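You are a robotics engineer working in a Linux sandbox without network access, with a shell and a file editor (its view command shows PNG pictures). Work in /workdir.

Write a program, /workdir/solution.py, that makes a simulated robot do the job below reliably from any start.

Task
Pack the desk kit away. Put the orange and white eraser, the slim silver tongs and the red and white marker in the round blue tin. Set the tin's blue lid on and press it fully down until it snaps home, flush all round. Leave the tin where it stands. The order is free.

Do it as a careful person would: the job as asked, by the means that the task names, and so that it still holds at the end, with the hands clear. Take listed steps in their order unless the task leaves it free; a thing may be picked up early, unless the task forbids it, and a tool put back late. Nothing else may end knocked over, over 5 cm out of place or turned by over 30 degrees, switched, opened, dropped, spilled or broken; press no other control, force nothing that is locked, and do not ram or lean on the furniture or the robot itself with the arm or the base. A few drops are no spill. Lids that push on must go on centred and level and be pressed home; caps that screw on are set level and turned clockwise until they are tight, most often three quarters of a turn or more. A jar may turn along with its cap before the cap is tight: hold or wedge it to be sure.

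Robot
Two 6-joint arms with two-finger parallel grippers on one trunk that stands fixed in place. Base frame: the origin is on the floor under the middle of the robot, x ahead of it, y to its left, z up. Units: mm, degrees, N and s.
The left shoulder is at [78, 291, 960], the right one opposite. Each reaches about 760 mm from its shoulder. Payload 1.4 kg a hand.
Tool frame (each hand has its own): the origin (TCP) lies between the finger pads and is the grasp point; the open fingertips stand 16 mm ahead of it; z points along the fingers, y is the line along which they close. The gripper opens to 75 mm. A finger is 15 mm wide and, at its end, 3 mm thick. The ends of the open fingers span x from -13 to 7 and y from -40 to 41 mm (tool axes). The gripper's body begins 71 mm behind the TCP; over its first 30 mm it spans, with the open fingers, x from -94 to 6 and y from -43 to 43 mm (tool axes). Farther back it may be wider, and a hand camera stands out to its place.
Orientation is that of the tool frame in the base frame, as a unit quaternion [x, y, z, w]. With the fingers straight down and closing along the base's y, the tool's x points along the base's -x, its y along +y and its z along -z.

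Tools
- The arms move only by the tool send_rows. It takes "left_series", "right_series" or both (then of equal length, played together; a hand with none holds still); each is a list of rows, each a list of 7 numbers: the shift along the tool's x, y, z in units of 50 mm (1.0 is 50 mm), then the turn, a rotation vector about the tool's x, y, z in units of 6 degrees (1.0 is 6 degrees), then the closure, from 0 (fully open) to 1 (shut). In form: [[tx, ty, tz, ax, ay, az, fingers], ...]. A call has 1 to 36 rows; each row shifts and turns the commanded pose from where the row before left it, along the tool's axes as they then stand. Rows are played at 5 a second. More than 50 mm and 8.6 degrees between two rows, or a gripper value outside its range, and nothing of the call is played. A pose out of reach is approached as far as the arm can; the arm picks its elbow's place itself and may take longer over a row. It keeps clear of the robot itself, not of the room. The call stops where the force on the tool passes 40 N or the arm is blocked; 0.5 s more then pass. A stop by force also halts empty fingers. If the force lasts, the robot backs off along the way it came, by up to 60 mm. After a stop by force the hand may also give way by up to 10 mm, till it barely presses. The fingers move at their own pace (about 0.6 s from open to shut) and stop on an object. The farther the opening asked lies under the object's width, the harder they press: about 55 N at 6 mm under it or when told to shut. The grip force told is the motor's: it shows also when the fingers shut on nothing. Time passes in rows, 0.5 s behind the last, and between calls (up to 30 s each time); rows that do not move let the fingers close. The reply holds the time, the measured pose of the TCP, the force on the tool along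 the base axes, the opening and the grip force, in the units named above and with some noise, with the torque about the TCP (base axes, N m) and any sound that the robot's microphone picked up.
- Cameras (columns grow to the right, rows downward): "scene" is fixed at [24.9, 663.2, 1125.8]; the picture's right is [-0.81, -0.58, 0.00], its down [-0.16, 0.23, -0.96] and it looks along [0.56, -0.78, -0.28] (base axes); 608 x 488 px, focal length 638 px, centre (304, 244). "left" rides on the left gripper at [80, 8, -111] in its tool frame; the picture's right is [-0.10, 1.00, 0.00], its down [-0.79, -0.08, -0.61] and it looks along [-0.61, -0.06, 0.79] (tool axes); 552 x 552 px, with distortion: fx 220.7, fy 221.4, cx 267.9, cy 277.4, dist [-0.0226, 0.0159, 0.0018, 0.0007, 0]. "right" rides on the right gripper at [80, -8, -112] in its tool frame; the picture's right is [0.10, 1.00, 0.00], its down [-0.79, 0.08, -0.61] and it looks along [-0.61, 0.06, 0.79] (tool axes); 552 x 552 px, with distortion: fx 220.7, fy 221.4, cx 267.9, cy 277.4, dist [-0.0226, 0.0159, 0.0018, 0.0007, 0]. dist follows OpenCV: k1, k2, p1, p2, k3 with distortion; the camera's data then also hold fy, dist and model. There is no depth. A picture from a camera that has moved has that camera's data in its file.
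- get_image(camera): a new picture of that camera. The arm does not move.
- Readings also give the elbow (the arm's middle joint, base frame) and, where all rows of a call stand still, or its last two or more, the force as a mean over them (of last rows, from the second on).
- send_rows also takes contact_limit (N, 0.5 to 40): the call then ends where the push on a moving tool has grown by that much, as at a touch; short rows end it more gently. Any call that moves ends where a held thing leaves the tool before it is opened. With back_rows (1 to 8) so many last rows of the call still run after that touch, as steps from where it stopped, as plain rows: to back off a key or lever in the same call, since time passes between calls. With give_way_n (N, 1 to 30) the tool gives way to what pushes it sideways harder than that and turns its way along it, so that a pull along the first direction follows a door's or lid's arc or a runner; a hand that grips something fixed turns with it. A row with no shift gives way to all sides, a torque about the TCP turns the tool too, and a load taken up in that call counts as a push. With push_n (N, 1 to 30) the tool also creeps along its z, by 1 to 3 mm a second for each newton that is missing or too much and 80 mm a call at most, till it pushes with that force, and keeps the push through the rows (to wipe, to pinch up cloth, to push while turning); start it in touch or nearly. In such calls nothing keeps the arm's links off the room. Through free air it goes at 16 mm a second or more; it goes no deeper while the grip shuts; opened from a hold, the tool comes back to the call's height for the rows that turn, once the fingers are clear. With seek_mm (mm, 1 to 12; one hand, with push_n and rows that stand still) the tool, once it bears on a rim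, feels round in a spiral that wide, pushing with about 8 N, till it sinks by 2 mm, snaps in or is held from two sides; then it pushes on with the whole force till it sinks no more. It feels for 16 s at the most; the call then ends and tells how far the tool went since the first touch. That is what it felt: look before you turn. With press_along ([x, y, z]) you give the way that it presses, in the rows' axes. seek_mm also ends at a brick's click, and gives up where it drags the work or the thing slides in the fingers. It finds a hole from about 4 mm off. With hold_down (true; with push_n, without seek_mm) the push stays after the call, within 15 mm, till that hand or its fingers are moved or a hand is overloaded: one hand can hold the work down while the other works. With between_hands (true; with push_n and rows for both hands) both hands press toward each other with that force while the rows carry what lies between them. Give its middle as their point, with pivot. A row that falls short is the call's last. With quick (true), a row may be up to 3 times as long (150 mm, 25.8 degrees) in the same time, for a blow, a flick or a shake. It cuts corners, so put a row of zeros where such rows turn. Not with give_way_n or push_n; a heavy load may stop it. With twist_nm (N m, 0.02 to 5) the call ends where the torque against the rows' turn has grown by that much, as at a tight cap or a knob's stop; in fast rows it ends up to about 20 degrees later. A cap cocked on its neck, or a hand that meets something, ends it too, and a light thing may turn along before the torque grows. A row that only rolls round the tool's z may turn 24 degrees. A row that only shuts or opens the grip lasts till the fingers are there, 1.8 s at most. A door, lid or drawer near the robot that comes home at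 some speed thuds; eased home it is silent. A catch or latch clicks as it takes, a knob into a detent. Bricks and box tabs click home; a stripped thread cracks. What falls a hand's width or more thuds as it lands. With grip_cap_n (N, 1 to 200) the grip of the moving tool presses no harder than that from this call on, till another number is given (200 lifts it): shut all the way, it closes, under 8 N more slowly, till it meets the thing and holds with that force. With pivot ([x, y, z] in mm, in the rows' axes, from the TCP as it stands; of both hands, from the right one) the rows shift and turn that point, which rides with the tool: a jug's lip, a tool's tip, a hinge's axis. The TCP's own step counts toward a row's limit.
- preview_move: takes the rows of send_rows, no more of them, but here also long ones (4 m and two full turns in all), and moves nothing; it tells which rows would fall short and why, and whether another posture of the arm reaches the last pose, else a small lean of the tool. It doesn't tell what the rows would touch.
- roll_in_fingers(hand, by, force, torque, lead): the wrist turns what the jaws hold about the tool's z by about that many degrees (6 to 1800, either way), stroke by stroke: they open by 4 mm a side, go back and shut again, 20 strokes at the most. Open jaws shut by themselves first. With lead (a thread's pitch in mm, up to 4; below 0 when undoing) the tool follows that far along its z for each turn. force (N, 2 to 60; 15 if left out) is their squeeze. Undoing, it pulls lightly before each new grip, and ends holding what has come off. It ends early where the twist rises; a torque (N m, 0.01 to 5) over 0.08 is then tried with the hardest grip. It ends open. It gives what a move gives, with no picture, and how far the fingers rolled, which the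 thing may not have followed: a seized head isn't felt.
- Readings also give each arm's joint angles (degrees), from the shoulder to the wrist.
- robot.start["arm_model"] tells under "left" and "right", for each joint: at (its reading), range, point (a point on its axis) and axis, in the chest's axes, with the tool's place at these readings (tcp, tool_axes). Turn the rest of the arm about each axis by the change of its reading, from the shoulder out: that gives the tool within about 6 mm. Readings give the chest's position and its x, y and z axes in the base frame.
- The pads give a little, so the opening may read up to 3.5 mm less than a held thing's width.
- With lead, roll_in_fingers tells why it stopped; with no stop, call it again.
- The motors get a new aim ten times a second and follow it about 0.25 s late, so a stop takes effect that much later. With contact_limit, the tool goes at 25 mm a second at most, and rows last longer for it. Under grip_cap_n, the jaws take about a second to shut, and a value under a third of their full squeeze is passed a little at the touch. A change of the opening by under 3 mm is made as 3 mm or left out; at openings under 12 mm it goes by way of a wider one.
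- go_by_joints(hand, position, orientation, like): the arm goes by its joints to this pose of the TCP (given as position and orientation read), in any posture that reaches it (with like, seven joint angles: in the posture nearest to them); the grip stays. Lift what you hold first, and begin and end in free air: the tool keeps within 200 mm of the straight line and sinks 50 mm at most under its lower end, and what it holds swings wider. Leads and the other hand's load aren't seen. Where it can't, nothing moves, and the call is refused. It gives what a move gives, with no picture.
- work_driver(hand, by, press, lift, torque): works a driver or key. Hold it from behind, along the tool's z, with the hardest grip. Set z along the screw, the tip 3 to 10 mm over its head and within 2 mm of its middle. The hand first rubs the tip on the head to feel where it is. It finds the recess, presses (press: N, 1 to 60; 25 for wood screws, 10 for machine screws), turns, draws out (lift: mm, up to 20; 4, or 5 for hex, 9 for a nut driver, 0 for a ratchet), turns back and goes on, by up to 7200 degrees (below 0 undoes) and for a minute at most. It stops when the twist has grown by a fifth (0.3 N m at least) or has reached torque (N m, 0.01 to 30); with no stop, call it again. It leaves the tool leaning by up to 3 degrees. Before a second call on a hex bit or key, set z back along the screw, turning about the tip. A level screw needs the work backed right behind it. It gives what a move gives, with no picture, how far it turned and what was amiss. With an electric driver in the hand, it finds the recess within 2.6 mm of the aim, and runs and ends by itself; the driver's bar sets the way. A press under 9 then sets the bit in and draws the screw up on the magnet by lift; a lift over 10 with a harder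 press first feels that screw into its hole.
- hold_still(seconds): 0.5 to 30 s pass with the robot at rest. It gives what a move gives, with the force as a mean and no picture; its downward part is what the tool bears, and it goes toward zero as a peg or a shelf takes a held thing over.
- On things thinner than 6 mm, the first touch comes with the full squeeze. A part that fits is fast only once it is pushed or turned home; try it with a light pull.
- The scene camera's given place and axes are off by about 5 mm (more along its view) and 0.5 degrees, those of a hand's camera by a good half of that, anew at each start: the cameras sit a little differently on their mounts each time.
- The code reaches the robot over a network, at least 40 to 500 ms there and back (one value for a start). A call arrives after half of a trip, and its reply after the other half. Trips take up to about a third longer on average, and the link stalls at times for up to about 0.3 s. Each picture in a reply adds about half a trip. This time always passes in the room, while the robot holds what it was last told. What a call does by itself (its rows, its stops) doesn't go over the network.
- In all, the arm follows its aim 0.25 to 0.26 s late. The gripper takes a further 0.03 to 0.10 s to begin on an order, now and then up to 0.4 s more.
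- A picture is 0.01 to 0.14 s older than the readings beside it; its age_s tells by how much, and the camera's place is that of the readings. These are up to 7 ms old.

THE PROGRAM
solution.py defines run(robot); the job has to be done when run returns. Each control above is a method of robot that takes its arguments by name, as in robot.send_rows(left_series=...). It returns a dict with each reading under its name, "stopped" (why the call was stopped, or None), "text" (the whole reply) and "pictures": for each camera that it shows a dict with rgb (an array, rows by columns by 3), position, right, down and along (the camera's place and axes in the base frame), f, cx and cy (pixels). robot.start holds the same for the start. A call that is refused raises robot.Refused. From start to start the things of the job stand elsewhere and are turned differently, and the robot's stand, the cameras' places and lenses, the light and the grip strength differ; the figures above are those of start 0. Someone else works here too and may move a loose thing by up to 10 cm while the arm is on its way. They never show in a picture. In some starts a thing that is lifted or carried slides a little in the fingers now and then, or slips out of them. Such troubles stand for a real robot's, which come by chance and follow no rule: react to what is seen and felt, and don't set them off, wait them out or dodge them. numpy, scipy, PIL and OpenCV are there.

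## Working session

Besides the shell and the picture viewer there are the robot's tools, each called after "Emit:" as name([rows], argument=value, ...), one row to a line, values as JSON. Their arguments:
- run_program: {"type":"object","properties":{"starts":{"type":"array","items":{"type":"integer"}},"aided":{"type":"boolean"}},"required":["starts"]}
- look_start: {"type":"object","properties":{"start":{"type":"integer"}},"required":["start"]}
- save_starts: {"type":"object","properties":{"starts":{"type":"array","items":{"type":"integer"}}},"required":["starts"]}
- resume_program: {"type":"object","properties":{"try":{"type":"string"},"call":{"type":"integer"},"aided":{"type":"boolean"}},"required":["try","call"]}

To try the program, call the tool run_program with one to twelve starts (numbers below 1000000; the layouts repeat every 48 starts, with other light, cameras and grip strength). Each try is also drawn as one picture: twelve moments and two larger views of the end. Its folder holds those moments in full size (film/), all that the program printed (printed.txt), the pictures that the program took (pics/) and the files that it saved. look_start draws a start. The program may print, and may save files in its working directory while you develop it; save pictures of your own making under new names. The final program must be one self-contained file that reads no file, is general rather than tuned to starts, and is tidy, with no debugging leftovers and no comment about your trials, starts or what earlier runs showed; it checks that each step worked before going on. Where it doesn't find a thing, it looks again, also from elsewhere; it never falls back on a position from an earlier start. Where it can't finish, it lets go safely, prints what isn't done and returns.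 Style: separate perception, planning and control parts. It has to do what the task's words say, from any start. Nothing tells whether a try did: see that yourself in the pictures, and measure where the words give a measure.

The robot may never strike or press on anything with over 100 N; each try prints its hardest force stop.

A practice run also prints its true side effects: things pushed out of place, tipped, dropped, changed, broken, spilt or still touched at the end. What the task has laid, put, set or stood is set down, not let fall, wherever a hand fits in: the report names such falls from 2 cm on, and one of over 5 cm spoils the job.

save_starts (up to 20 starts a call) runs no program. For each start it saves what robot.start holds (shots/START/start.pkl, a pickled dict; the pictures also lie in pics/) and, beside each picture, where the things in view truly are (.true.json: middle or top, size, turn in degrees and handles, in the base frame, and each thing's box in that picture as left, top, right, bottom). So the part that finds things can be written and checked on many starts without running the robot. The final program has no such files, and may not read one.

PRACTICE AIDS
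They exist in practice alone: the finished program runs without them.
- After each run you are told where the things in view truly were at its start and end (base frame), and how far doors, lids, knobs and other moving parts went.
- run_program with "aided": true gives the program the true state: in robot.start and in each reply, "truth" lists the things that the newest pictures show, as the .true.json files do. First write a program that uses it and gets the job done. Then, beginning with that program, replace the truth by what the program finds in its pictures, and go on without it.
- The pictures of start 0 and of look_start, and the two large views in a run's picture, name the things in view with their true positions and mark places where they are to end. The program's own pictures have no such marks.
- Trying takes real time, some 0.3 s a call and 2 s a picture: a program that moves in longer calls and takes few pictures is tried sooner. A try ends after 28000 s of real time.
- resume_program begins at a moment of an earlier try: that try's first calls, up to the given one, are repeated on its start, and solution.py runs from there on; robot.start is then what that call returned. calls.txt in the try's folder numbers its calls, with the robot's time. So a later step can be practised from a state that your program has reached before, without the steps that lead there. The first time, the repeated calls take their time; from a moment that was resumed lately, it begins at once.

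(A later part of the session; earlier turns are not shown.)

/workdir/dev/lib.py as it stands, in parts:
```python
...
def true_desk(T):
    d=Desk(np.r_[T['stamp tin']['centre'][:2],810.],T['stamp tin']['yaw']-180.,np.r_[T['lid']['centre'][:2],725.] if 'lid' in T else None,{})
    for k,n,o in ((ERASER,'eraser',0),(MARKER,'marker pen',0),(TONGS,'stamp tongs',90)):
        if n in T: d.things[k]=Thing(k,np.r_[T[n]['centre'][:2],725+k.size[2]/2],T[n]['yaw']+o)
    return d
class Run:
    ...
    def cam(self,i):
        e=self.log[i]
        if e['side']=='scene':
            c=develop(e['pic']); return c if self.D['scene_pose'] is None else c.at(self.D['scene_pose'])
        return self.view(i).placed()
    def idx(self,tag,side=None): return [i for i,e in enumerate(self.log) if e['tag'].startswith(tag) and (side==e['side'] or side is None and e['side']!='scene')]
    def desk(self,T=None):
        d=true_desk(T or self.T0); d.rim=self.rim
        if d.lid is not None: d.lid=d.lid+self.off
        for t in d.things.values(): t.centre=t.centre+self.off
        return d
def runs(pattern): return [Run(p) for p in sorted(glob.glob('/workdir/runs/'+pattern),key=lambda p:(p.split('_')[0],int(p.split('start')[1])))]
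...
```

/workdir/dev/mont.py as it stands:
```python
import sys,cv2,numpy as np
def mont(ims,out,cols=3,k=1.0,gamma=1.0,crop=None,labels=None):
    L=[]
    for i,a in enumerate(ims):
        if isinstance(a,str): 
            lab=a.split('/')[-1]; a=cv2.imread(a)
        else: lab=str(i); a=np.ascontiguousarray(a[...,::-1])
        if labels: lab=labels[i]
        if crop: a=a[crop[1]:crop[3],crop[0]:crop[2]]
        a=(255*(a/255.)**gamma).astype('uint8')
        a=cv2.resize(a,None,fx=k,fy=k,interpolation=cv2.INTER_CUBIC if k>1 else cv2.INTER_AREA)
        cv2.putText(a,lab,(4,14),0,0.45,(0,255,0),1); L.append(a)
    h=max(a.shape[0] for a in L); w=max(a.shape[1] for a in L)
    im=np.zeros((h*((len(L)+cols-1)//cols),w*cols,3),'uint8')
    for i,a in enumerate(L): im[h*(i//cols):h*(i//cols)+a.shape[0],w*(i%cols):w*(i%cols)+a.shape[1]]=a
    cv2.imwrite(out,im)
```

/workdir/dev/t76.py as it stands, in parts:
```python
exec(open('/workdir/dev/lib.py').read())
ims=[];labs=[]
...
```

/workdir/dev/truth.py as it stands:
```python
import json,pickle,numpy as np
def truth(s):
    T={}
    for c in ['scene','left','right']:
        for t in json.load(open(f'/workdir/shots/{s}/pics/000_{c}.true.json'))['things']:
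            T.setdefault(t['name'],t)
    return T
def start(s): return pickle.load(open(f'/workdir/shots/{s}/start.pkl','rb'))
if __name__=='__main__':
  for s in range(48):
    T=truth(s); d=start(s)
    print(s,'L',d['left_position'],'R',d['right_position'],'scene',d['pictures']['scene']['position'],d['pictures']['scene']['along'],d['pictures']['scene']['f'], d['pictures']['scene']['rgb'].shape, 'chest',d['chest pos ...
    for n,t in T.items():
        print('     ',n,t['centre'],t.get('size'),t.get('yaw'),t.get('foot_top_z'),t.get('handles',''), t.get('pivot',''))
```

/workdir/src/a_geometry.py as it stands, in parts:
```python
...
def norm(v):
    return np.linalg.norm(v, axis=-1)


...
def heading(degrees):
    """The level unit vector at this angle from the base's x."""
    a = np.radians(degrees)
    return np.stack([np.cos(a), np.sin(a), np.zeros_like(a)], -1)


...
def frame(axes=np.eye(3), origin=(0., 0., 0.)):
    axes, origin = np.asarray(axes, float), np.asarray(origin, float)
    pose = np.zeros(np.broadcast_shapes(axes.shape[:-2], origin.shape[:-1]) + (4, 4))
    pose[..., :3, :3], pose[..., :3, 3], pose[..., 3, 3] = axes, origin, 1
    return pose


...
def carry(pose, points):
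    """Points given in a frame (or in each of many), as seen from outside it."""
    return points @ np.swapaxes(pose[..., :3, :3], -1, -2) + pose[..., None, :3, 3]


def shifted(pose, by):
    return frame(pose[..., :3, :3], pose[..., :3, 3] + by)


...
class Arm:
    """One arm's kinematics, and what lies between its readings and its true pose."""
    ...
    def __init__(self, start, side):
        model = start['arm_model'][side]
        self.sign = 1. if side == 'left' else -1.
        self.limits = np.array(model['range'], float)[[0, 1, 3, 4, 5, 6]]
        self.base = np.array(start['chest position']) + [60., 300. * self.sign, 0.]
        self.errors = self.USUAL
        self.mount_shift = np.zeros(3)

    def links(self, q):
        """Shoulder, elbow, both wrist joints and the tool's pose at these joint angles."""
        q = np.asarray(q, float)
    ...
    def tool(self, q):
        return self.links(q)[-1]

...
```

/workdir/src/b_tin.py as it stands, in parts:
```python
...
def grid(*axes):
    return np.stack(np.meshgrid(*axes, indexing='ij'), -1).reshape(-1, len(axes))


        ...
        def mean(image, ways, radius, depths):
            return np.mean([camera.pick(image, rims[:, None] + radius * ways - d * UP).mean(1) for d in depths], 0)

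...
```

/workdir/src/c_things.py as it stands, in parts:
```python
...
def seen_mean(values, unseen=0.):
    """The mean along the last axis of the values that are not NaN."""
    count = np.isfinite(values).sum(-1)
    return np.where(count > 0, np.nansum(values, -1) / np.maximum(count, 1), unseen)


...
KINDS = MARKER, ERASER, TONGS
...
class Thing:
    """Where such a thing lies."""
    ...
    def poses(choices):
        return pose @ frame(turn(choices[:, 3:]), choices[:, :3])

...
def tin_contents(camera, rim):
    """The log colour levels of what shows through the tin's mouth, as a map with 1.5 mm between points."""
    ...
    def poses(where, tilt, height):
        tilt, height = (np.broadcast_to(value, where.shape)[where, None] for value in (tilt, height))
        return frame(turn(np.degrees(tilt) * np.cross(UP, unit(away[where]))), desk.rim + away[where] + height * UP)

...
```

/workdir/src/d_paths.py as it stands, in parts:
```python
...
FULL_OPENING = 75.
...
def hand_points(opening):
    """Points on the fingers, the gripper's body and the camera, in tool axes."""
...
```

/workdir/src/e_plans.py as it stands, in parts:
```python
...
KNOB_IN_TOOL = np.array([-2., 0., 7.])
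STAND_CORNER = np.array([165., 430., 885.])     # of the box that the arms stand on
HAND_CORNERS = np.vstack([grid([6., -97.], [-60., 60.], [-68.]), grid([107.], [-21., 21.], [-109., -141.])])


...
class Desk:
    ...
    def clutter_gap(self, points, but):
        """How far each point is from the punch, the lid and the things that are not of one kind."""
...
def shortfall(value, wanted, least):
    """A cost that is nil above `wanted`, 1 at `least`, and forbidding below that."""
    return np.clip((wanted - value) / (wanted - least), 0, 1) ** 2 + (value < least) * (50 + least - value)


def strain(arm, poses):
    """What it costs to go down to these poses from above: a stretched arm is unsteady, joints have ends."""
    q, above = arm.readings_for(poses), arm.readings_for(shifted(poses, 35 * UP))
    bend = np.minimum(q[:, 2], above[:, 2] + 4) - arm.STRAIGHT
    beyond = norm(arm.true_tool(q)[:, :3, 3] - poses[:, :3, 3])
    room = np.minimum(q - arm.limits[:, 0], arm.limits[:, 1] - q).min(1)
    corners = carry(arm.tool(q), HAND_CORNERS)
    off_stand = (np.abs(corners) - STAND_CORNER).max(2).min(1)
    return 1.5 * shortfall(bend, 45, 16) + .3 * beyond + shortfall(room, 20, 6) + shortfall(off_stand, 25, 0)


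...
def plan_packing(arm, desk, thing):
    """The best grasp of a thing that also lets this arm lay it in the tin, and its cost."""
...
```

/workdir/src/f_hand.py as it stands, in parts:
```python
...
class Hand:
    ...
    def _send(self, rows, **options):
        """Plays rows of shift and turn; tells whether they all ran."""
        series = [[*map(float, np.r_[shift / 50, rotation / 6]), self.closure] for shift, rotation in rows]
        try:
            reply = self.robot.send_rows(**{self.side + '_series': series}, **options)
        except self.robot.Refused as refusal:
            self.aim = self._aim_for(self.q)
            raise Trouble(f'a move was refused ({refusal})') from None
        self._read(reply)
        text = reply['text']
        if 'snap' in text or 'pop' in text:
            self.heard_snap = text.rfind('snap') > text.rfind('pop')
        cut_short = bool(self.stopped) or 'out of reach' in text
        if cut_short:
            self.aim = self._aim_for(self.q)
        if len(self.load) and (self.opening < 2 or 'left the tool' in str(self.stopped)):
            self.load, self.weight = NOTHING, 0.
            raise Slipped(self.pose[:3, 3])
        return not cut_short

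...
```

```bash
cd /workdir && python3 - <<'E'
import re
p='src/e_plans.py'; s=open(p).read()
s=s.replace('''STAND_CORNER = np.array([165., 430., 885.])     # of the box that the arms stand on
HAND_CORNERS = np.vstack([grid([6., -97.], [-60., 60.], [-68.]), grid([107.], [-21., 21.], [-109., -141.])])
''','''STAND_CORNER = np.array([165., 430., 865.])     # of the plate that the arms stand on
''')
s=s.replace('''    corners = carry(arm.tool(q), HAND_CORNERS)
    off_stand = (np.abs(corners) - STAND_CORNER).max(2).min(1)
    return 1.5 * shortfall(bend, 45, 16) + .3 * beyond + shortfall(room, 20, 6) + shortfall(off_stand, 25, 0)
''','''    return (1.5 * shortfall(bend, 45, 16) + .3 * beyond + shortfall(room, 20, 6)
            + 2 * shortfall(stand_gap(arm, arm.tool(q)) - arm.berth, 25, 4))
''')
s=s.replace('''def strain(arm, poses):''','''def stand_gap(arm, poses):
    """How far the open hand keeps from the plate and from the foot of its own arm."""
    near = poses[:, 0, 3] < STAND_CORNER[0] + 190
    points = carry(poses[near], hand_points(FULL_OPENING))
    gaps = np.full(len(poses), np.inf)
    gaps[near] = np.minimum((np.abs(points) - STAND_CORNER).max(2), norm((points - arm.base)[..., :2]) - 65).min(1)
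    return gaps


def strain(arm, poses):''')
open(p,'w').write(s)
p='src/a_geometry.py'; s=open(p).read()
s=s.replace('''        self.mount_shift = np.zeros(3)

    def links''','''        self.mount_shift = np.zeros(3)
        self.berth = 0.                 # how much wider of the robot's body it has turned out to need

    def links''')
open(p,'w').write(s)
p='src/f_hand.py'; s=open(p).read()
s=s.replace('''        cut_short = bool(self.stopped)''','''        self.arm.berth += 3. * ("the robot's body" in text)
        cut_short = bool(self.stopped)''')
open(p,'w').write(s)
p='dev/lib.py'; s=open(p).read()
s=s.replace("np.r_[T['lid']['centre'][:2],725.] if 'lid' in T else None","frame(origin=np.r_[T['lid']['centre'][:2],725.]) if 'lid' in T else None")
s=s.replace("d.lid=d.lid+self.off","d.lid=shifted(d.lid,self.off)")
open(p,'w').write(s)
E
cat > dev/t84.py <<'E'
from lib import *
from multiprocessing import Pool
def f(s):
    d=true_desk(truth(s)); out=f'{s:2d} rim {d.rim[:2]}'
    for k in KINDS:
        th=d.things[k]; t0=time.time(); res=[]
        for side in ('left','right'):
            a=Arm(start(s),side); g,c=plan_packing(a,d,th); res.append(c)
            if c<1.5: break
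        out+=f' | {k.name} {th.centre[:2]} '+'/'.join(f'{c:.1f}' for c in res)+f' ({time.time()-t0:.1f}s)'
        if s in (5,6): out+=f' {g}'
        del d.things[k]
    return out
if __name__=='__main__':
    import os; print(os.cpu_count())
    with Pool(4) as p:
        for o in p.map(f,range(48)): print(o)
E
cd dev; OMP_NUM_THREADS=1 OPENBLAS_NUM_THREADS=1 python3 t84.py
```

```text
2
 0 rim [605. -50.] | marker [590. 200.] nan/nan (5.5s) | eraser [448. -50.] nan/nan (6.9s) | tongs [445. 165.] nan/nan (3.9s)
 1 rim [570. -87.] | marker [628. 227.] nan/nan (4.8s) | eraser [ 436. -134.] nan/nan (7.4s) | tongs [433.  49.] nan/nan (5.0s)
 2 rim [570.  25.] | marker [652. 208.] nan/nan (5.3s) | eraser [428. -22.] nan/nan (7.1s) | tongs [474. 175.] nan/nan (4.7s)
 3 rim [620. -90.] | marker [645. 186.] nan/nan (5.8s) | eraser [471. -76.] nan/nan (7.0s) | tongs [601.  61.] nan/nan (2.7s)
 4 rim [570.  15.] | marker [675. 179.] nan/nan (4.7s) | eraser [423. -54.] nan/nan (6.9s) | tongs [490. 180.] nan/nan (4.8s)
 5 rim [392. 414.] | marker [333. 644.] nan/nan (12.4s) Grasp(crosswise=False, lean=array([-20.8]), along=array([20.8]), roll=array([20.]), skew=array([-35.]), side=array([-0.6]), margin=array([4.7])) | eraser [287. 308.] nan/nan (22.3s) Grasp(crosswise=False, lean=array([45.9]), along=array([-15.]), roll=array([-12.8]), skew=array([-27.6]), side=array([0.1]), margin=array([13.5])) | tongs [190. 465.] nan/nan (9.8s) Grasp(crosswise=False, lean=array([54.2]), along=array([-30.]), roll=array([4.6]), skew=array([-30.8]), side=array([-0.3]), margin=array([11.7]))
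 6 rim [532. -62.] | marker [642. 110.] nan/nan (5.1s) Grasp(crosswise=False, lean=array([52.2]), along=array([-22.2]), roll=array([6.1]), skew=array([22.7]), side=array([0.9]), margin=array([5.2])) | eraser [420.  37.] nan/nan (8.3s) Grasp(crosswise=False, lean=array([40.5]), along=array([-13.3]), roll=array([-13.7]), skew=array([33.4]), side=array([-0.8]), margin=array([13.9])) | tongs [627.  53.] nan/nan (3.1s) Grasp(crosswise=False, lean=array([52.2]), along=array([-15.9]), roll=array([2.1]), skew=array([22.7]), side=array([0.9]), margin=array([5.2]))
 7 rim [620. -74.] | marker [638. 186.] nan/nan (5.3s) | eraser [485. -76.] nan/nan (8.0s) | tongs [512. 116.] nan/nan (3.7s)
 8 rim [570. -82.] | marker [570. 218.] nan/nan (4.4s) | eraser [ 437. -114.] nan/nan (8.4s) | tongs [482. 176.] nan/nan (4.9s)
 9 rim [570. -82.] | marker [522. 250.] nan/nan (6.0s) | eraser [431. -77.] nan/nan (7.2s) | tongs [615.  56.] nan/nan (3.1s)
10 rim [605.  50.] | marker [668. 286.] nan/nan (4.7s) | eraser [ 415. -111.] nan/nan (6.4s) | tongs [448. 213.] nan/nan (4.8s)
11 rim [570.  68.] | marker [693. 260.] nan/nan (5.5s) | eraser [428. 105.] nan/nan (7.1s) | tongs [502. 238.] nan/nan (4.8s)
12 rim [570.  67.] | marker [562. 280.] nan/nan (4.9s) | eraser [426.   2.] nan/nan (6.2s) | tongs [412. 174.] nan/nan (3.9s)
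13 rim [570.  68.] | marker [606. 227.] nan/nan (4.8s) | eraser [434.  45.] nan/nan (7.6s) | tongs [439. 170.] nan/nan (4.8s)
14 rim [570. -44.] | marker [533. 127.] nan/nan (5.6s) | eraser [426. -74.] nan/nan (5.4s) | tongs [546. 200.] nan/nan (4.4s)
15 rim [570. -34.] | marker [567. 221.] nan/nan (4.0s) | eraser [432. -91.] nan/nan (5.8s) | tongs [428.  87.] nan/nan (4.2s)
16 rim [570. -15.] | marker [559. 248.] nan/nan (4.6s) | eraser [435. -32.] nan/nan (9.4s) | tongs [418. 156.] nan/nan (5.1s)
17 rim [626.   0.] | marker [573. 272.] nan/nan (5.1s) | eraser [464.  36.] nan/nan (5.8s) | tongs [484. 226.] nan/nan (4.2s)
18 rim [570. -80.] | marker [660. 214.] nan/nan (3.6s) | eraser [433. -28.] nan/nan (5.0s) | tongs [501. 198.] nan/nan (4.8s)
19 rim [626. -50.] | marker [519. 214.] nan/nan (4.9s) | eraser [ 485. -105.] nan/nan (5.9s) | tongs [456.  45.] nan/nan (4.3s)
20 rim [656.  50.] | marker [730. 244.] nan/nan (5.0s) | eraser [528.  48.] nan/nan (5.4s) | tongs [530. 224.] nan/nan (3.9s)
21 rim [620.  -3.] | marker [701. 266.] nan/nan (5.2s) | eraser [462. -41.] nan/nan (7.4s) | tongs [546. 217.] nan/nan (3.8s)
22 rim [570.   4.] | marker [596. 194.] nan/nan (5.1s) | eraser [423. -85.] nan/nan (7.1s) | tongs [423. 173.] nan/nan (4.1s)
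23 rim [611.   0.] | marker [583. 185.] nan/nan (4.5s) | eraser [466. -12.] nan/nan (5.5s) | tongs [466. 200.] nan/nan (4.1s)
24 rim [570.  49.] | marker [587. 242.] nan/nan (4.7s) | eraser [413.  99.] nan/nan (6.2s) | tongs [437. 248.] nan/nan (3.6s)
25 rim [570.  48.] | marker [526. 249.] nan/nan (4.0s) | eraser [425. -51.] nan/nan (6.0s) | tongs [416. 247.] nan/nan (4.0s)
26 rim [ 570. -108.] | marker [583.  71.] nan/nan (4.3s) | eraser [433. -99.] nan/nan (6.6s) | tongs [441. 141.] nan/nan (4.5s)
27 rim [568. -50.] | marker [531. 209.] nan/nan (5.2s) | eraser [376. -96.] nan/nan (6.0s) | tongs [404. 206.] nan/nan (3.8s)
28 rim [608.  50.] | marker [683. 228.] nan/nan (4.1s) | eraser [440.  16.] nan/nan (7.1s) | tongs [458. 317.] nan/nan (4.7s)
29 rim [640.   0.] | marker [609. 284.] nan/nan (5.0s) | eraser [434. -14.] nan/nan (6.9s) | tongs [618. 179.] nan/nan (3.8s)
30 rim [570. 118.] | marker [658. 305.] nan/nan (4.3s) | eraser [427.  61.] nan/nan (6.8s) | tongs [470. 288.] nan/nan (4.0s)
31 rim [629.   0.] | marker [736. 256.] nan/nan (4.1s) | eraser [462.   1.] nan/nan (6.1s) | tongs [619. 212.] nan/nan (3.3s)
32 rim [620.  52.] | marker [599. 221.] nan/nan (4.5s) | eraser [479. -36.] nan/nan (5.4s) | tongs [475. 229.] nan/nan (3.6s)
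33 rim [570. -80.] | marker [575. 144.] nan/nan (4.3s) | eraser [ 437. -128.] nan/nan (6.1s) | tongs [463. 177.] nan/nan (4.1s)
34 rim [620. -38.] | marker [710. 249.] nan/nan (4.2s) | eraser [471. -64.] nan/nan (7.4s) | tongs [468. 153.] nan/nan (3.8s)
35 rim [709.   0.] | marker [707. 164.] nan/nan (5.1s) | eraser [ 510. -171.] nan/nan (7.7s) | tongs [632. 273.] nan/nan (4.8s)
36 rim [570.  28.] | marker [681. 215.] nan/nan (5.3s) | eraser [427.  65.] nan/nan (7.8s) | tongs [534. 256.] nan/nan (4.6s)
37 rim [570. -33.] | marker [668. 239.] nan/nan (5.5s) | eraser [427. -26.] nan/nan (8.8s) | tongs [525. 211.] nan/nan (5.2s)
38 rim [634. -50.] | marker [698. 129.] nan/nan (3.9s) | eraser [454. -74.] nan/nan (7.3s) | tongs [457. 119.] nan/nan (4.9s)
39 rim [ 570. -101.] | marker [474. 157.] nan/nan (5.9s) | eraser [ 427. -151.] nan/nan (7.7s) | tongs [425. -26.] nan/nan (4.8s)
40 rim [717. -50.] | marker [720. 185.] nan/nan (5.5s) | eraser [ 589. -101.] nan/nan (7.6s) | tongs [518. 199.] nan/nan (4.3s)
41 rim [704.   0.] | marker [629. 254.] nan/nan (5.7s) | eraser [ 497. -103.] nan/nan (7.8s) | tongs [549. 103.] nan/nan (3.5s)
42 rim [620.  47.] | marker [721. 257.] nan/nan (5.3s) | eraser [468.  -3.] nan/nan (7.8s) | tongs [483. 256.] nan/nan (4.8s)
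43 rim [544.  50.] | marker [514. 261.] nan/nan (6.1s) | eraser [373. -30.] nan/nan (13.8s) | tongs [432. 237.] nan/nan (4.9s)
44 rim [570.  15.] | marker [698. 169.] nan/nan (5.7s) | eraser [421. -11.] nan/nan (4.5s) | tongs [498. 158.] nan/nan (2.3s)
45 rim [570. -78.] | marker [625. 168.] nan/nan (5.5s) | eraser [440. -51.] nan/nan (8.0s) | tongs [542.  73.] nan/nan (4.8s)
46 rim [570.  39.] | marker [707. 267.] nan/nan (4.5s) | eraser [424. -50.] nan/nan (4.2s) | tongs [436. 217.] nan/nan (2.5s)
47 rim [676.   0.] | marker [729. 196.] nan/nan (1.9s) | eraser [476.  28.] nan/nan (3.0s) | tongs [559.  83.] nan/nan (1.5s)/workdir/src/e_plans.py:94: RuntimeWarning: invalid value encountered in multiply
  return np.clip((wanted - value) / (wanted - least), 0, 1) ** 2 + (value < least) * (50 + least - value)
/workdir/src/e_plans.py:94: RuntimeWarning: invalid value encountered in multiply
  return np.clip((wanted - value) / (wanted - least), 0, 1) ** 2 + (value < least) * (50 + least - value)
/workdir/src/e_plans.py:94: RuntimeWarning: invalid value encountered in multiply
  return np.clip((wanted - value) / (wanted - least), 0, 1) ** 2 + (value < least) * (50 + least - value)
/workdir/src/e_plans.py:94: RuntimeWarning: invalid value encountered in multiply
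  return np.clip((wanted - value) / (wanted - least), 0, 1) ** 2 + (value < least) * (50 + least - value)
```

```bash
cd /workdir && sed -i 's/gaps = np.full(len(poses), np.inf)/gaps = np.full(len(poses), 99.)/' src/e_plans.py && cat > dev/t84.py <<'E'
from lib import *
from multiprocessing import Pool
def f(s):
    d=true_desk(truth(s)); out=f'{s:2d}'
    for k in KINDS:
        th=d.things[k]; t0=time.time(); res=[]
        for side in ('left','right'):
            a=Arm(start(s),side); g,c=plan_packing(a,d,th); res.append(c)
            if c<1.5: break
        out+=f' {k.name[0]} '+'/'.join(f'{c:.1f}' for c in res)
        if s==5: out+=f' ({time.time()-t0:.1f}s) {g}'
        del d.things[k]
    return out
if __name__=='__main__':
    with Pool(2) as p: print(' | '.join(p.map(f,range(48))))
E
cd dev; OMP_NUM_THREADS=1 OPENBLAS_NUM_THREADS=1 python3 t84.py
```

```text
 0 m 1.3 e 0.8 t 0.8 |  1 m 1.3 e 1.0 t 0.8 |  2 m 0.8 e 0.5 t 0.4 |  3 m 2.1/182.0 e 1.3 t 1.2 |  4 m 1.0 e 0.5 t 0.4 |  5 m 0.4 (3.1s) Grasp(crosswise=False, lean=array([-1.3]), along=array([-17.7]), roll=array([2.2]), skew=array([-2.5]), side=array([-0.4]), margin=array([13.])) e 0.5 (5.2s) Grasp(crosswise=False, lean=array([-8.5]), along=array([-2.2]), roll=array([6.5]), skew=array([-2.]), side=array([-0.1]), margin=array([9.1])) t 0.8 (2.1s) Grasp(crosswise=False, lean=array([-15.7]), along=array([24.1]), roll=array([1.2]), skew=array([-4.3]), side=array([-0.8]), margin=array([12.6])) |  6 m 0.8 e 0.5 t 0.6 |  7 m 1.4 e 2.0/1.1 t 0.8 |  8 m 1.4 e 1.0 t 0.5 |  9 m 1.0 e 0.9 t 2.6/6.6 | 10 m 0.7 e 0.6 t 0.5 | 11 m 0.6 e 0.5 t 0.3 | 12 m 0.7 e 0.4 t 0.4 | 13 m 0.7 e 0.6 t 0.4 | 14 m 0.9 e 0.6 t 0.5 | 15 m 0.8 e 0.9 t 0.6 | 16 m 0.7 e 0.7 t 0.5 | 17 m 1.0 e 0.9 t 0.7 | 18 m 1.1 e 1.0 t 0.7 | 19 m 1.3 e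 1.0 t 0.8 | 20 m 2.9/207.5 e 1.5/2.6 t 0.8 | 21 m 1.5 e 1.0 t 0.6 | 22 m 1.1 e 0.5 t 0.5 | 23 m 0.9 e 0.7 t 0.6 | 24 m 0.6 e 0.4 t 0.4 | 25 m 0.6 e 0.4 t 0.4 | 26 m 1.2 e 1.2 t 0.9 | 27 m 1.0 e 0.6 t 0.6 | 28 m 1.0 e 0.5 t 0.5 | 29 m 1.1 e 0.7 t 1.4 | 30 m 0.6 e 0.6 t 0.2 | 31 m 1.9/194.6 e 0.7 t 0.7 | 32 m 0.9 e 0.6 t 0.5 | 33 m 1.1 e 1.0 t 0.7 | 34 m 1.1 e 1.5/0.5 t 0.6 | 35 m 2.9/172.3 e 4.2/2.0 t 1.7/184.7 | 36 m 3.0/176.8 e 0.5 t 0.4 | 37 m 0.8 e 0.8 t 0.4 | 38 m 1.7/147.3 e 1.0 t 1.0 | 39 m 1.2 e 0.9 t 0.6 | 40 m 4.9/181.1 e 5.9/1.7 t 3.4/75.1 | 41 m 2.4/172.0 e 2.1/1.9 t 1.9/1.5 | 42 m 1.7/192.0 e 1.0 t 0.4 | 43 m 0.7 e 0.4 t 0.4 | 44 m 0.9 e 0.5 t 0.4 | 45 m 1.1 e 0.9 t 0.7 | 46 m 0.6 e 0.4 t 0.4 | 47 m 5.0/184.7 e 1.2 t 1.3
```

```bash
cd /workdir && for s in 106 107; do grep -B3 -A4 "force\|blocked" runs/023_start$s/log.txt | cut -c1-260 | head -40; echo ----; done; echo; grep -h " down \| shut " runs/023_*/log.txt | cut -c1-80 | paste - - | head -60
```

```text
[255 #152] plan left 0.49 Grasp(crosswise=False, lean=array([40.]), along=array([4.6]), roll=array([0.3]), skew=array([-1.2]), side=array([0.8]), margin=array([13.3]))
[263 #156] recheck 0.77 (np.float64(0.79), array([-0.8,  0.2]), np.float64(0.2)) (np.float64(0.79), array([-0.9,  0.2]), np.float64(0.2))
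[263 #156]    truth hover: true-prior [1.  2.2] true-seen [0.1 2.3]
[268 #158]    !! ['stopped in row 4 (left hand): the force on the tool passed its limit at 40 N (the readings are from after the stop); the commanded pose is now the measured one']
[268 #158] down [0.8 0.4 1.7]
[270 #160] shut 6.8 [0.6 0.1 1.7]
[272 #162]    truth held tongs true-model(out,left,up) [ 1.4 -1.7  1.8] tilt 0 model tilt 0.89 z [774.0, 777.0]
[272 #162] release 0.19 air 0.0 [  6.1 -37.1 -33.4]
----
[177 #118] plan left 0.48 Grasp(crosswise=False, lean=array([37.]), along=array([-0.8]), roll=array([3.5]), skew=array([-2.2]), side=array([0.7]), margin=array([10.9]))
[189 #122] recheck 0.26 (np.float64(0.44), array([-0.5, -0.3]), np.float64(-0.3))
[189 #122]    truth hover: true-prior [-0.6  0. ] true-seen None
[194 #128]    !! ['stopped in row 2 (left hand): the force on the tool passed its limit at 40 N (the readings are from after the stop); the commanded pose is now the measured one']
[194 #128] down [-1.8  0.3  1.8]
[196 #130] shut 20.8 [0.3 1.4 1.9]
[198 #132]    truth held eraser true-model(out,left,up) [-0.1  0.6  1.7] tilt 1 model tilt 3.87 z [774.0, 786.0]
[198 #132] release 0.19 air 0.0 [-15.6 -36.6 -27.5]
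----

[138 #82] down [ 1.4  0.5 -0.7]	[141 #84] shut 15.5 [ 0.1  0.5 -0.4]
[189 #111] down [0.3 0.3 1.3]	[192 #113] shut 21.5 [3.3 3.3 2.5]
[132 #85] down [-1.2 -0.  -1.2]	[135 #87] shut 15.1 [-1.7 -0.  -0.2]
[188 #118] down [ 1.6 -0.4  1.3]	[190 #120] shut 20.9 [ 3.9 -2.3  1.5]
[237 #148] down [ 1.  -0.6  0.3]	[239 #150] shut 7.0 [-4.1 -3.5  0.3]
[290 #185] shut 19.7 [-1.3  0.2 -1.2]	[142 #83] down [ 1.3 -0.5  1.7]
[144 #85] shut 15.2 [-2.1  1.   0.8]	[197 #114] down [2.2 0.3 1.4]
[200 #116] shut 61.1 [-0.1 -1.3  1.4]	[251 #145] down [-2.6  1.1  2. ]
[254 #147] shut 0.0 [-7.   0.5 -0.6]	[284 #163] down [-0.8  1.2  2.7]
[286 #165] shut 6.7 [-1.6  1.4  2.2]	[396 #239] shut 19.8 [-1.3 -0.8 -1.2]
[139 #85] down [-2.   0.1  0.8]	[142 #87] shut 15.5 [-2.2  0.1  0.7]
[217 #128] down [ 0.3 -0.4  0.1]	[219 #130] shut 20.9 [ 0.6 -0.4  0.2]
[268 #158] down [0.8 0.4 1.7]	[270 #160] shut 6.8 [0.6 0.1 1.7]
[322 #193] shut 19.8 [-8.   0.1 -4.7]	[127 #83] down [-0.  -0.4 -1.1]
[129 #85] shut 15.5 [-2.6 -0.2 -1.6]	[194 #128] down [-1.8  0.3  1.8]
[196 #130] shut 20.8 [0.3 1.4 1.9]	[240 #160] down [ 1.2 -0.8  0.7]
[242 #162] shut 7.0 [-1.7 -0.6  1.1]	[364 #245] shut 19.8 [-3.2  1.1 -1.7]
[122 #84] down [0.4 0.5 0.2]	[124 #86] shut 0.0 [0.  1.7 1.4]
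[150 #103] down [ 4.3 -0.   1. ]	[152 #105] shut 15.4 [1.8 0.3 0.5]
[204 #137] down [1.9 1.1 1.7]	[207 #139] shut 20.7 [0.7 3.4 1.9]
[253 #166] down [-0.2 -0.5  2.3]	[255 #168] shut 6.9 [-1.9 -0.1  2.1]
[300 #199] shut 19.8 [-3.2 -0.2 -3.2]	[150 #82] down [-0.3  0.8 -3.6]
[153 #84] shut 15.7 [-2.7 -0.9 -1.5]	[216 #113] down [ 0.2 -1.5  1.6]
[218 #115] shut 20.9 [-1.8 -1.7  1.1]	[281 #147] down [-1.6  0.3  1.2]
[284 #149] shut 6.9 [-4.6 -1.   0.6]	[450 #239] shut 20.2 [-3.1  0.8 -2.8]
[141 #83] down [-1.4 -0.5 -2.3]	[144 #85] shut 15.3 [-2.  -0.6 -0.7]
[204 #115] down [ 0.6 -0.8 -0.3]	[206 #117] shut 20.8 [ 3.1 -1.1  0.9]
[260 #147] down [ 0.8  1.2 -0.8]	[263 #149] shut 7.0 [-2.5  1.  -0.1]
[315 #180] shut 20.0 [-3.6 -0.  -3.4]	[124 #83] down [-3.1  0.4 -7.1]
[126 #85] shut 15.7 [-4.4  0.9 -2.8]	[169 #112] down [-1.   0.8  0.2]
[171 #114] shut 20.8 [-3.6  4.4 -1.9]	[210 #139] down [ 0.1 -0.5  0.6]
[212 #141] shut 7.0 [-3.9  0.6  0.6]	[260 #173] shut 19.8 [-4.5  0.9 -3.3]
[130 #84] down [-0.3  0.5 -2. ]	[132 #86] shut 15.4 [-2.2  0.5 -1.2]
[181 #117] down [1.9 1.4 3.2]	[183 #119] shut 21.0 [1.7 0.4 3.6]
[230 #149] down [-0.2  0.2  2.4]	[232 #151] shut 7.0 [-2.3  5.3  2.8]
[278 #183] shut 19.9 [-3.8  1.  -3.9]	[130 #82] down [ 1.8 -0.2 -0.2]
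[132 #84] shut 15.4 [ 0.2 -1.1  0.3]	[180 #112] down [-0.7 -0.6  1.4]
[182 #114] shut 20.9 [-0.8 -0.9  1.2]	[230 #143] down [ 0.1 -0.3  0.8]
[232 #145] shut 6.8 [-7.3  2.6  1.2]	[368 #234] shut 19.8 [-1.6  1.  -0.7]
[132 #82] down [-0.9 -0.3 -0.5]	[134 #84] shut 15.4 [-1.6  0.1 -0.4]
[184 #114] down [ 1.3 -0.3  0.7]	[186 #116] shut 21.1 [2.9 1.7 2.2]
[251 #154] down [ 1.8 -0.8  1. ]	[253 #156] shut 7.0 [-2.   1.   0.9]
[300 #188] shut 20.0 [-2.8 -0.9 -3.1]	
```

```bash
cd /workdir && cat dev/t76.py; grep -h "TROUBLE" runs/023_*/log.txt | grep -v "did not get" | cut -c1-120; cat > dev/t85.py <<'E'
from lib import *
# things moved by others: gap to the tin's wall
for p in sorted(glob.glob('/workdir/runs/*/log.pkl')):
    try: D=pickle.load(open(p,'rb'))
    except Exception as e: continue
    s=int(p.split('start')[1].split('/')[0]); T0=truth(s%48); last={}
    for e in D['log']:
        for n,t in e.get('truth',{}).items():
            if n in ('marker pen','eraser','stamp tongs','lid') and t['foot_top_z'][0]<727:
                c=np.array(t['centre'][:2]); b=last.get(n,np.array(T0[n]['centre'][:2])); tin=np.array(T0['stamp tin']['centre'][:2])
                if norm(c-b)>15 and norm(c-tin)>98:
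                    half={'marker pen':(67,9),'eraser':(31,11),'stamp tongs':(60,4),'lid':(0,101)}[n]
                    pts=c+np.linspace(-half[0],half[0],21)[:,None]*heading(t['yaw']+90.*(n=='stamp tongs'))[:2]
                    print(p.split('/')[-2],e['tag'],n,'moved',norm(c-b).round(),'wall gap',(norm(pts-tin).min()-98-half[1]).round())
                last[n]=c
E
cd dev; python3 t85.py
```

```text
exec(open('/workdir/dev/lib.py').read())
ims=[];labs=[]
for R in runs(sys.argv[1]):
    out=[]
    for a,b in zip(R.idx('inside eraser')[-2:],R.idx('inside tongs')[:2]):
        A,B=tin_contents(R.cam(a),R.rim),tin_contents(R.cam(b),R.rim)
        gain=B.mean(2)-cv2.dilate(np.nan_to_num(A.mean(2),nan=9.),np.ones((5,5),np.uint8))-seen_mean((B-A).ravel())
        out.append(shows_in_tin(TONGS,A,B))
        ims+=[u8(np.nan_to_num(x-2.6)*85) for x in (A,B)]+[u8(np.dstack([np.nan_to_num(gain)*400]*3))]; labs+=[str(R.s),'','']
    print(R.name,out)
mont(ims,'pics/t76.png',12,1.2,labels=labs)
[254 #147] TROUBLE tongs the fingers did not close on it
[271 #182] TROUBLE tongs it does not show in the tin
[124 #86] TROUBLE marker the fingers did not close on it
[321 #172] TROUBLE tongs it does not show in the tin
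[262 #165] TROUBLE tongs it does not show in the tinTraceback (most recent call last):
  File "/workdir/dev/t85.py", line 7, in <module>
    for e in D['log']:
             ~^^^^^^^
TypeError: list indices must be integers or slices, not str
```

```bash
cd /workdir/dev && sed -i "s/    s=int(p.split/    if not isinstance(D,dict) or 'log' not in D: continue\n    s=int(p.split/" t85.py && python3 t85.py; grep -l "left the tool" ../runs/*/log.txt ../runs/*/printed.txt | head -20
```

```text
017_start2 hover marker marker pen moved 68.0 wall gap 55.0
017_start2 held marker marker pen moved 15.0 wall gap 58.0
017_start2 locate marker pen moved 32.0 wall gap 90.0
018_start35 hover eraser eraser moved 95.0 wall gap 99.0
018_start4 hover marker marker pen moved 87.0 wall gap 11.0
018_start47 hover marker marker pen moved 74.0 wall gap 79.0
018_start47 locate stamp tongs moved 56.0 wall gap 67.0
018_start5 hover marker marker pen moved 97.0 wall gap 52.0
022_start50 locate lid lid moved 112.0 wall gap -64.0
022_start83 locate lid lid moved 129.0 wall gap -77.0
022_start89 locate lid lid moved 104.0 wall gap -56.0
022_start89 locate lid lid moved 56.0 wall gap -76.0
023_start106 hover eraser eraser moved 98.0 wall gap 20.0
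023_start108 hover marker marker pen moved 74.0 wall gap 100.0
023_start98 hover tongs stamp tongs moved 78.0 wall gap 21.0
../runs/021_start35/log.txt
../runs/022_start50/log.txt
../runs/015_start13/printed.txt
../runs/017_start2/printed.txt
../runs/018_start3/printed.txt
../runs/018_start36/printed.txt
../runs/018_start47/printed.txt
../runs/018_start6/printed.txt
```

```bash
cd /workdir/dev && cat > t86.py <<'E'
from lib import *
from multiprocessing import Pool
def case(n):
    rnd=np.random.default_rng(n); k=KINDS[n%3]
    while True:
        s=int(rnd.integers(48)); d=true_desk(truth(s)); th=d.things[k]
        c=th.centre+rnd.uniform(20,100)*heading(rnd.uniform(0,360)); t=Thing(k,c,th.yaw+rnd.uniform(-20,20))
        pts=carry(t.pose,k.points); g=(norm((pts-d.rim)[:,:2])-98).min()
        for j in KINDS[:n%3]: del d.things[j]
        if 1<g<25 and d.clutter_gap(pts,k).min()>3: d.things[k]=t; return s,d,t,g
def f(n):
    s,d,t,g=case(n); best=1e9
    for side in ('left','right'):
        gr,c=plan_packing(Arm(start(s),side),d,t); best=min(best,c)
        if c<10: break
    return t.kind.name,g,best,n
if __name__=='__main__':
    with Pool(2) as p: R=p.map(f,range(120))
    for k in KINDS: print(k.name,' '.join(f'{g:.0f}:{c:.0f}'+(f'[{n}]' if c>40 else '') for m,g,c,n in sorted(R,key=lambda r:r[1]) if m==k.name))
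E
OMP_NUM_THREADS=1 OPENBLAS_NUM_THREADS=1 python3 t86.py
```

```text
marker 1:5 3:7 3:2 5:1 5:2 5:2 6:4 6:5 7:1 7:4 7:2 8:4 8:1 11:1 12:1 13:8 14:1 14:1 14:2 14:2 14:2 15:5 15:3 15:1 16:1 17:2 18:1 18:2 19:1 19:4 20:2 20:4 20:1 21:181[12] 22:1 22:2 22:3 22:1 24:111[72] 24:5
eraser 2:2 2:1 3:1 3:2 4:2 4:1 5:1 6:2 6:1 7:3 7:1 8:1 8:1 8:1 9:1 9:1 10:1 10:2 11:1 12:2 12:1 13:1 14:1 14:1 14:2 15:0 18:2 18:2 18:1 18:1 18:1 19:1 19:1 19:1 20:1 22:1 22:1 23:0 24:0 25:1
tongs 2:0 5:1 5:1 5:5 6:1 6:1 7:0 8:0 9:4 10:1 10:2 11:1 12:0 12:1 13:0 13:1 13:0 14:0 14:1 15:8 15:0 15:2 15:6 16:0 16:1 19:3 19:0 19:3 20:0 20:0 21:0 21:1 21:1 22:2 22:0 23:3 23:3 23:0 24:5 24:0
```

```bash
cd /workdir/dev && cat > t87.py <<'E'
from t86 import *
for n in (12,72):
    s,d,t,g=case(n); print(s,d.rim,t.centre,t.yaw,norm((t.centre-[60,300,0])[:2]))
def case2(n):
    rnd=np.random.default_rng(n+1000); k=KINDS[n%3]
    while True:
        s=int(rnd.integers(48)); d=true_desk(truth(s)); th=d.things[k]
        c=th.centre+rnd.uniform(40,100)*heading(rnd.uniform(0,360)); t=Thing(k,c,th.yaw+rnd.uniform(-40,40))
        pts=carry(t.pose,k.points); g=(norm((pts-d.rim)[:,:2])-98).min()
        for j in KINDS[:n%3]: del d.things[j]
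        if 1<g and d.clutter_gap(pts,k).min()>3: d.things[k]=t; return s,d,t,g
def f2(n):
    s,d,t,g=case2(n); best=1e9
    for side in ('left','right'):
        gr,c=plan_packing(Arm(start(s),side),d,t); best=min(best,c)
        if c<10: break
    return t.kind.name,s,t.centre[:2],round(t.yaw),round(g),round(best),n
if __name__=='__main__':
    with Pool(2) as p: R=p.map(f2,range(240))
    for r in R:
        if r[5]>7: print(r)
E
OMP_NUM_THREADS=1 OPENBLAS_NUM_THREADS=1 python3 t87.py
```

```text
47 [676.   0. 810.] [798.3 135.7 734. ] -107.11436129053682 756.3389665129338
36 [570.  28. 810.] [715.2 147.3 734. ] 59.147831258129656 672.7957195490468
('marker', 42, array([767.5, 208.4]), -113, 55, 141, 18)
('marker', 20, array([787.4, 196. ]), 88, 46, 174, 138)
('marker', 40, array([774.8, 172.6]), -126, 67, 69, 192)
('marker', 47, array([784.6, 166.9]), -132, 33, 84, 234)
```

```bash
cd /workdir && cat > dev/t88.py <<'E'
from lib import *
def change(A,B,thr):
    a,b=A.mean(2),B.mean(2)-seen_mean((B-A).ravel()); k=np.ones((5,5),np.uint8)
    up=b-cv2.dilate(np.nan_to_num(a,nan=9.),k); down=cv2.erode(np.nan_to_num(a,nan=0.),k)-b
    return [int(cv2.morphologyEx((x>thr).astype(np.uint8),cv2.MORPH_OPEN,np.ones((2,2),np.uint8)).sum()*2.25) for x in (up,down)]
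for R in runs('023_*'):
    if len(R.idx('inside tongs'))<2: continue
    out=[]
    I=R.idx('inside tongs')
    for a,b in zip(R.idx('inside eraser')[-2:],I[:2]):
        A,B=tin_contents(R.cam(a),R.rim),tin_contents(R.cam(b),R.rim)
        out.append([change(A,B,t) for t in (.12,.25)])
    same=[]
    if len(I)>=4:
        for a,b in zip(I[:2],I[2:4]):
            A,B=tin_contents(R.cam(a),R.rim),tin_contents(R.cam(b),R.rim)
            same.append([change(A,B,t) for t in (.12,.25)])
    print(R.s,out,'no change:',same)
E
cd dev; python3 t88.py; grep -h -A1 "recheck [0-9]" ../runs/023_*/log.txt | grep -v "^--" | paste - - | sed 's/np.float64//g; s/array//g' | cut -c1-200 | awk '{ if ($4<0.6) print }'
```

```text
96 [[[1318, 22], [969, 0]], [[1302, 87], [1077, 0]]] no change: []
97 [[[85, 819], [31, 573]], [[227, 614], [56, 391]]] no change: [[[0, 0], [0, 0]], [[9, 0], [0, 0]]]
98 [[[387, 513], [148, 297]], [[488, 585], [195, 171]]] no change: []
104 [[[1543, 387], [1311, 146]], [[1460, 236], [1107, 135]]] no change: []
105 [[[1397, 452], [1219, 108]], [[1093, 407], [967, 49]]] no change: []
106 [[[4405, 2758], [2920, 1635]], [[3298, 2236], [1998, 1694]]] no change: []
107 [[[150, 445], [58, 256]], [[337, 594], [33, 380]]] no change: [[[0, 0], [0, 0]], [[0, 0], [0, 0]]]
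108 [[[1629, 1530], [852, 963]], [[1858, 2090], [976, 1422]]] no change: []
131 [[[229, 519], [108, 207]], [[130, 580], [27, 249]]] no change: [[[9, 13], [0, 0]], [[324, 0], [83, 0]]]
136 [[[582, 211], [411, 63]], [[443, 54], [297, 0]]] no change: []
143 [[[1140, 486], [882, 67]], [[875, 549], [726, 222]]] no change: []
[192 #115] recheck 0.37 ((0.22), ([-11.6,  -6.5]), (1.2)) ((0.69), ([59.7, 84.5]), (-3.4))	[192 #115]    truth hover: true-prior [-94.2  32.7] true-seen None
[170 #112] recheck 0.16 ((0.42), ([-0. , -2.9]), (-1.1))	[170 #112]    truth hover: true-prior [-2.6  0.7] true-seen None
[189 #122] recheck 0.26 ((0.44), ([-0.5, -0.3]), (-0.3))	[189 #122]    truth hover: true-prior [-0.6  0. ] true-seen None
[117 #80] recheck 0.0 ((0.47), ([ 6.4, -3.1]), (2.6))	[117 #80]    truth hover: true-prior [72.9  8.9] true-seen [78.9  5. ]
[119 #80] recheck 0.53 ((0.65), ([1.9, 5.1]), (-0.3)) ((0.65), ([1.9, 5.1]), (-0.2))	[119 #80]    truth hover: true-prior [ 0.4 -1.4] true-seen [ 5.8 -1.3]
[126 #80] recheck 0.54 ((0.69), ([-1.3, -0.4]), (0.2)) ((0.69), ([-1.3, -0.4]), (0.2))	[126 #80]    truth hover: true-prior [-2.6 -4.3] true-seen [-1.4 -3.7]
```

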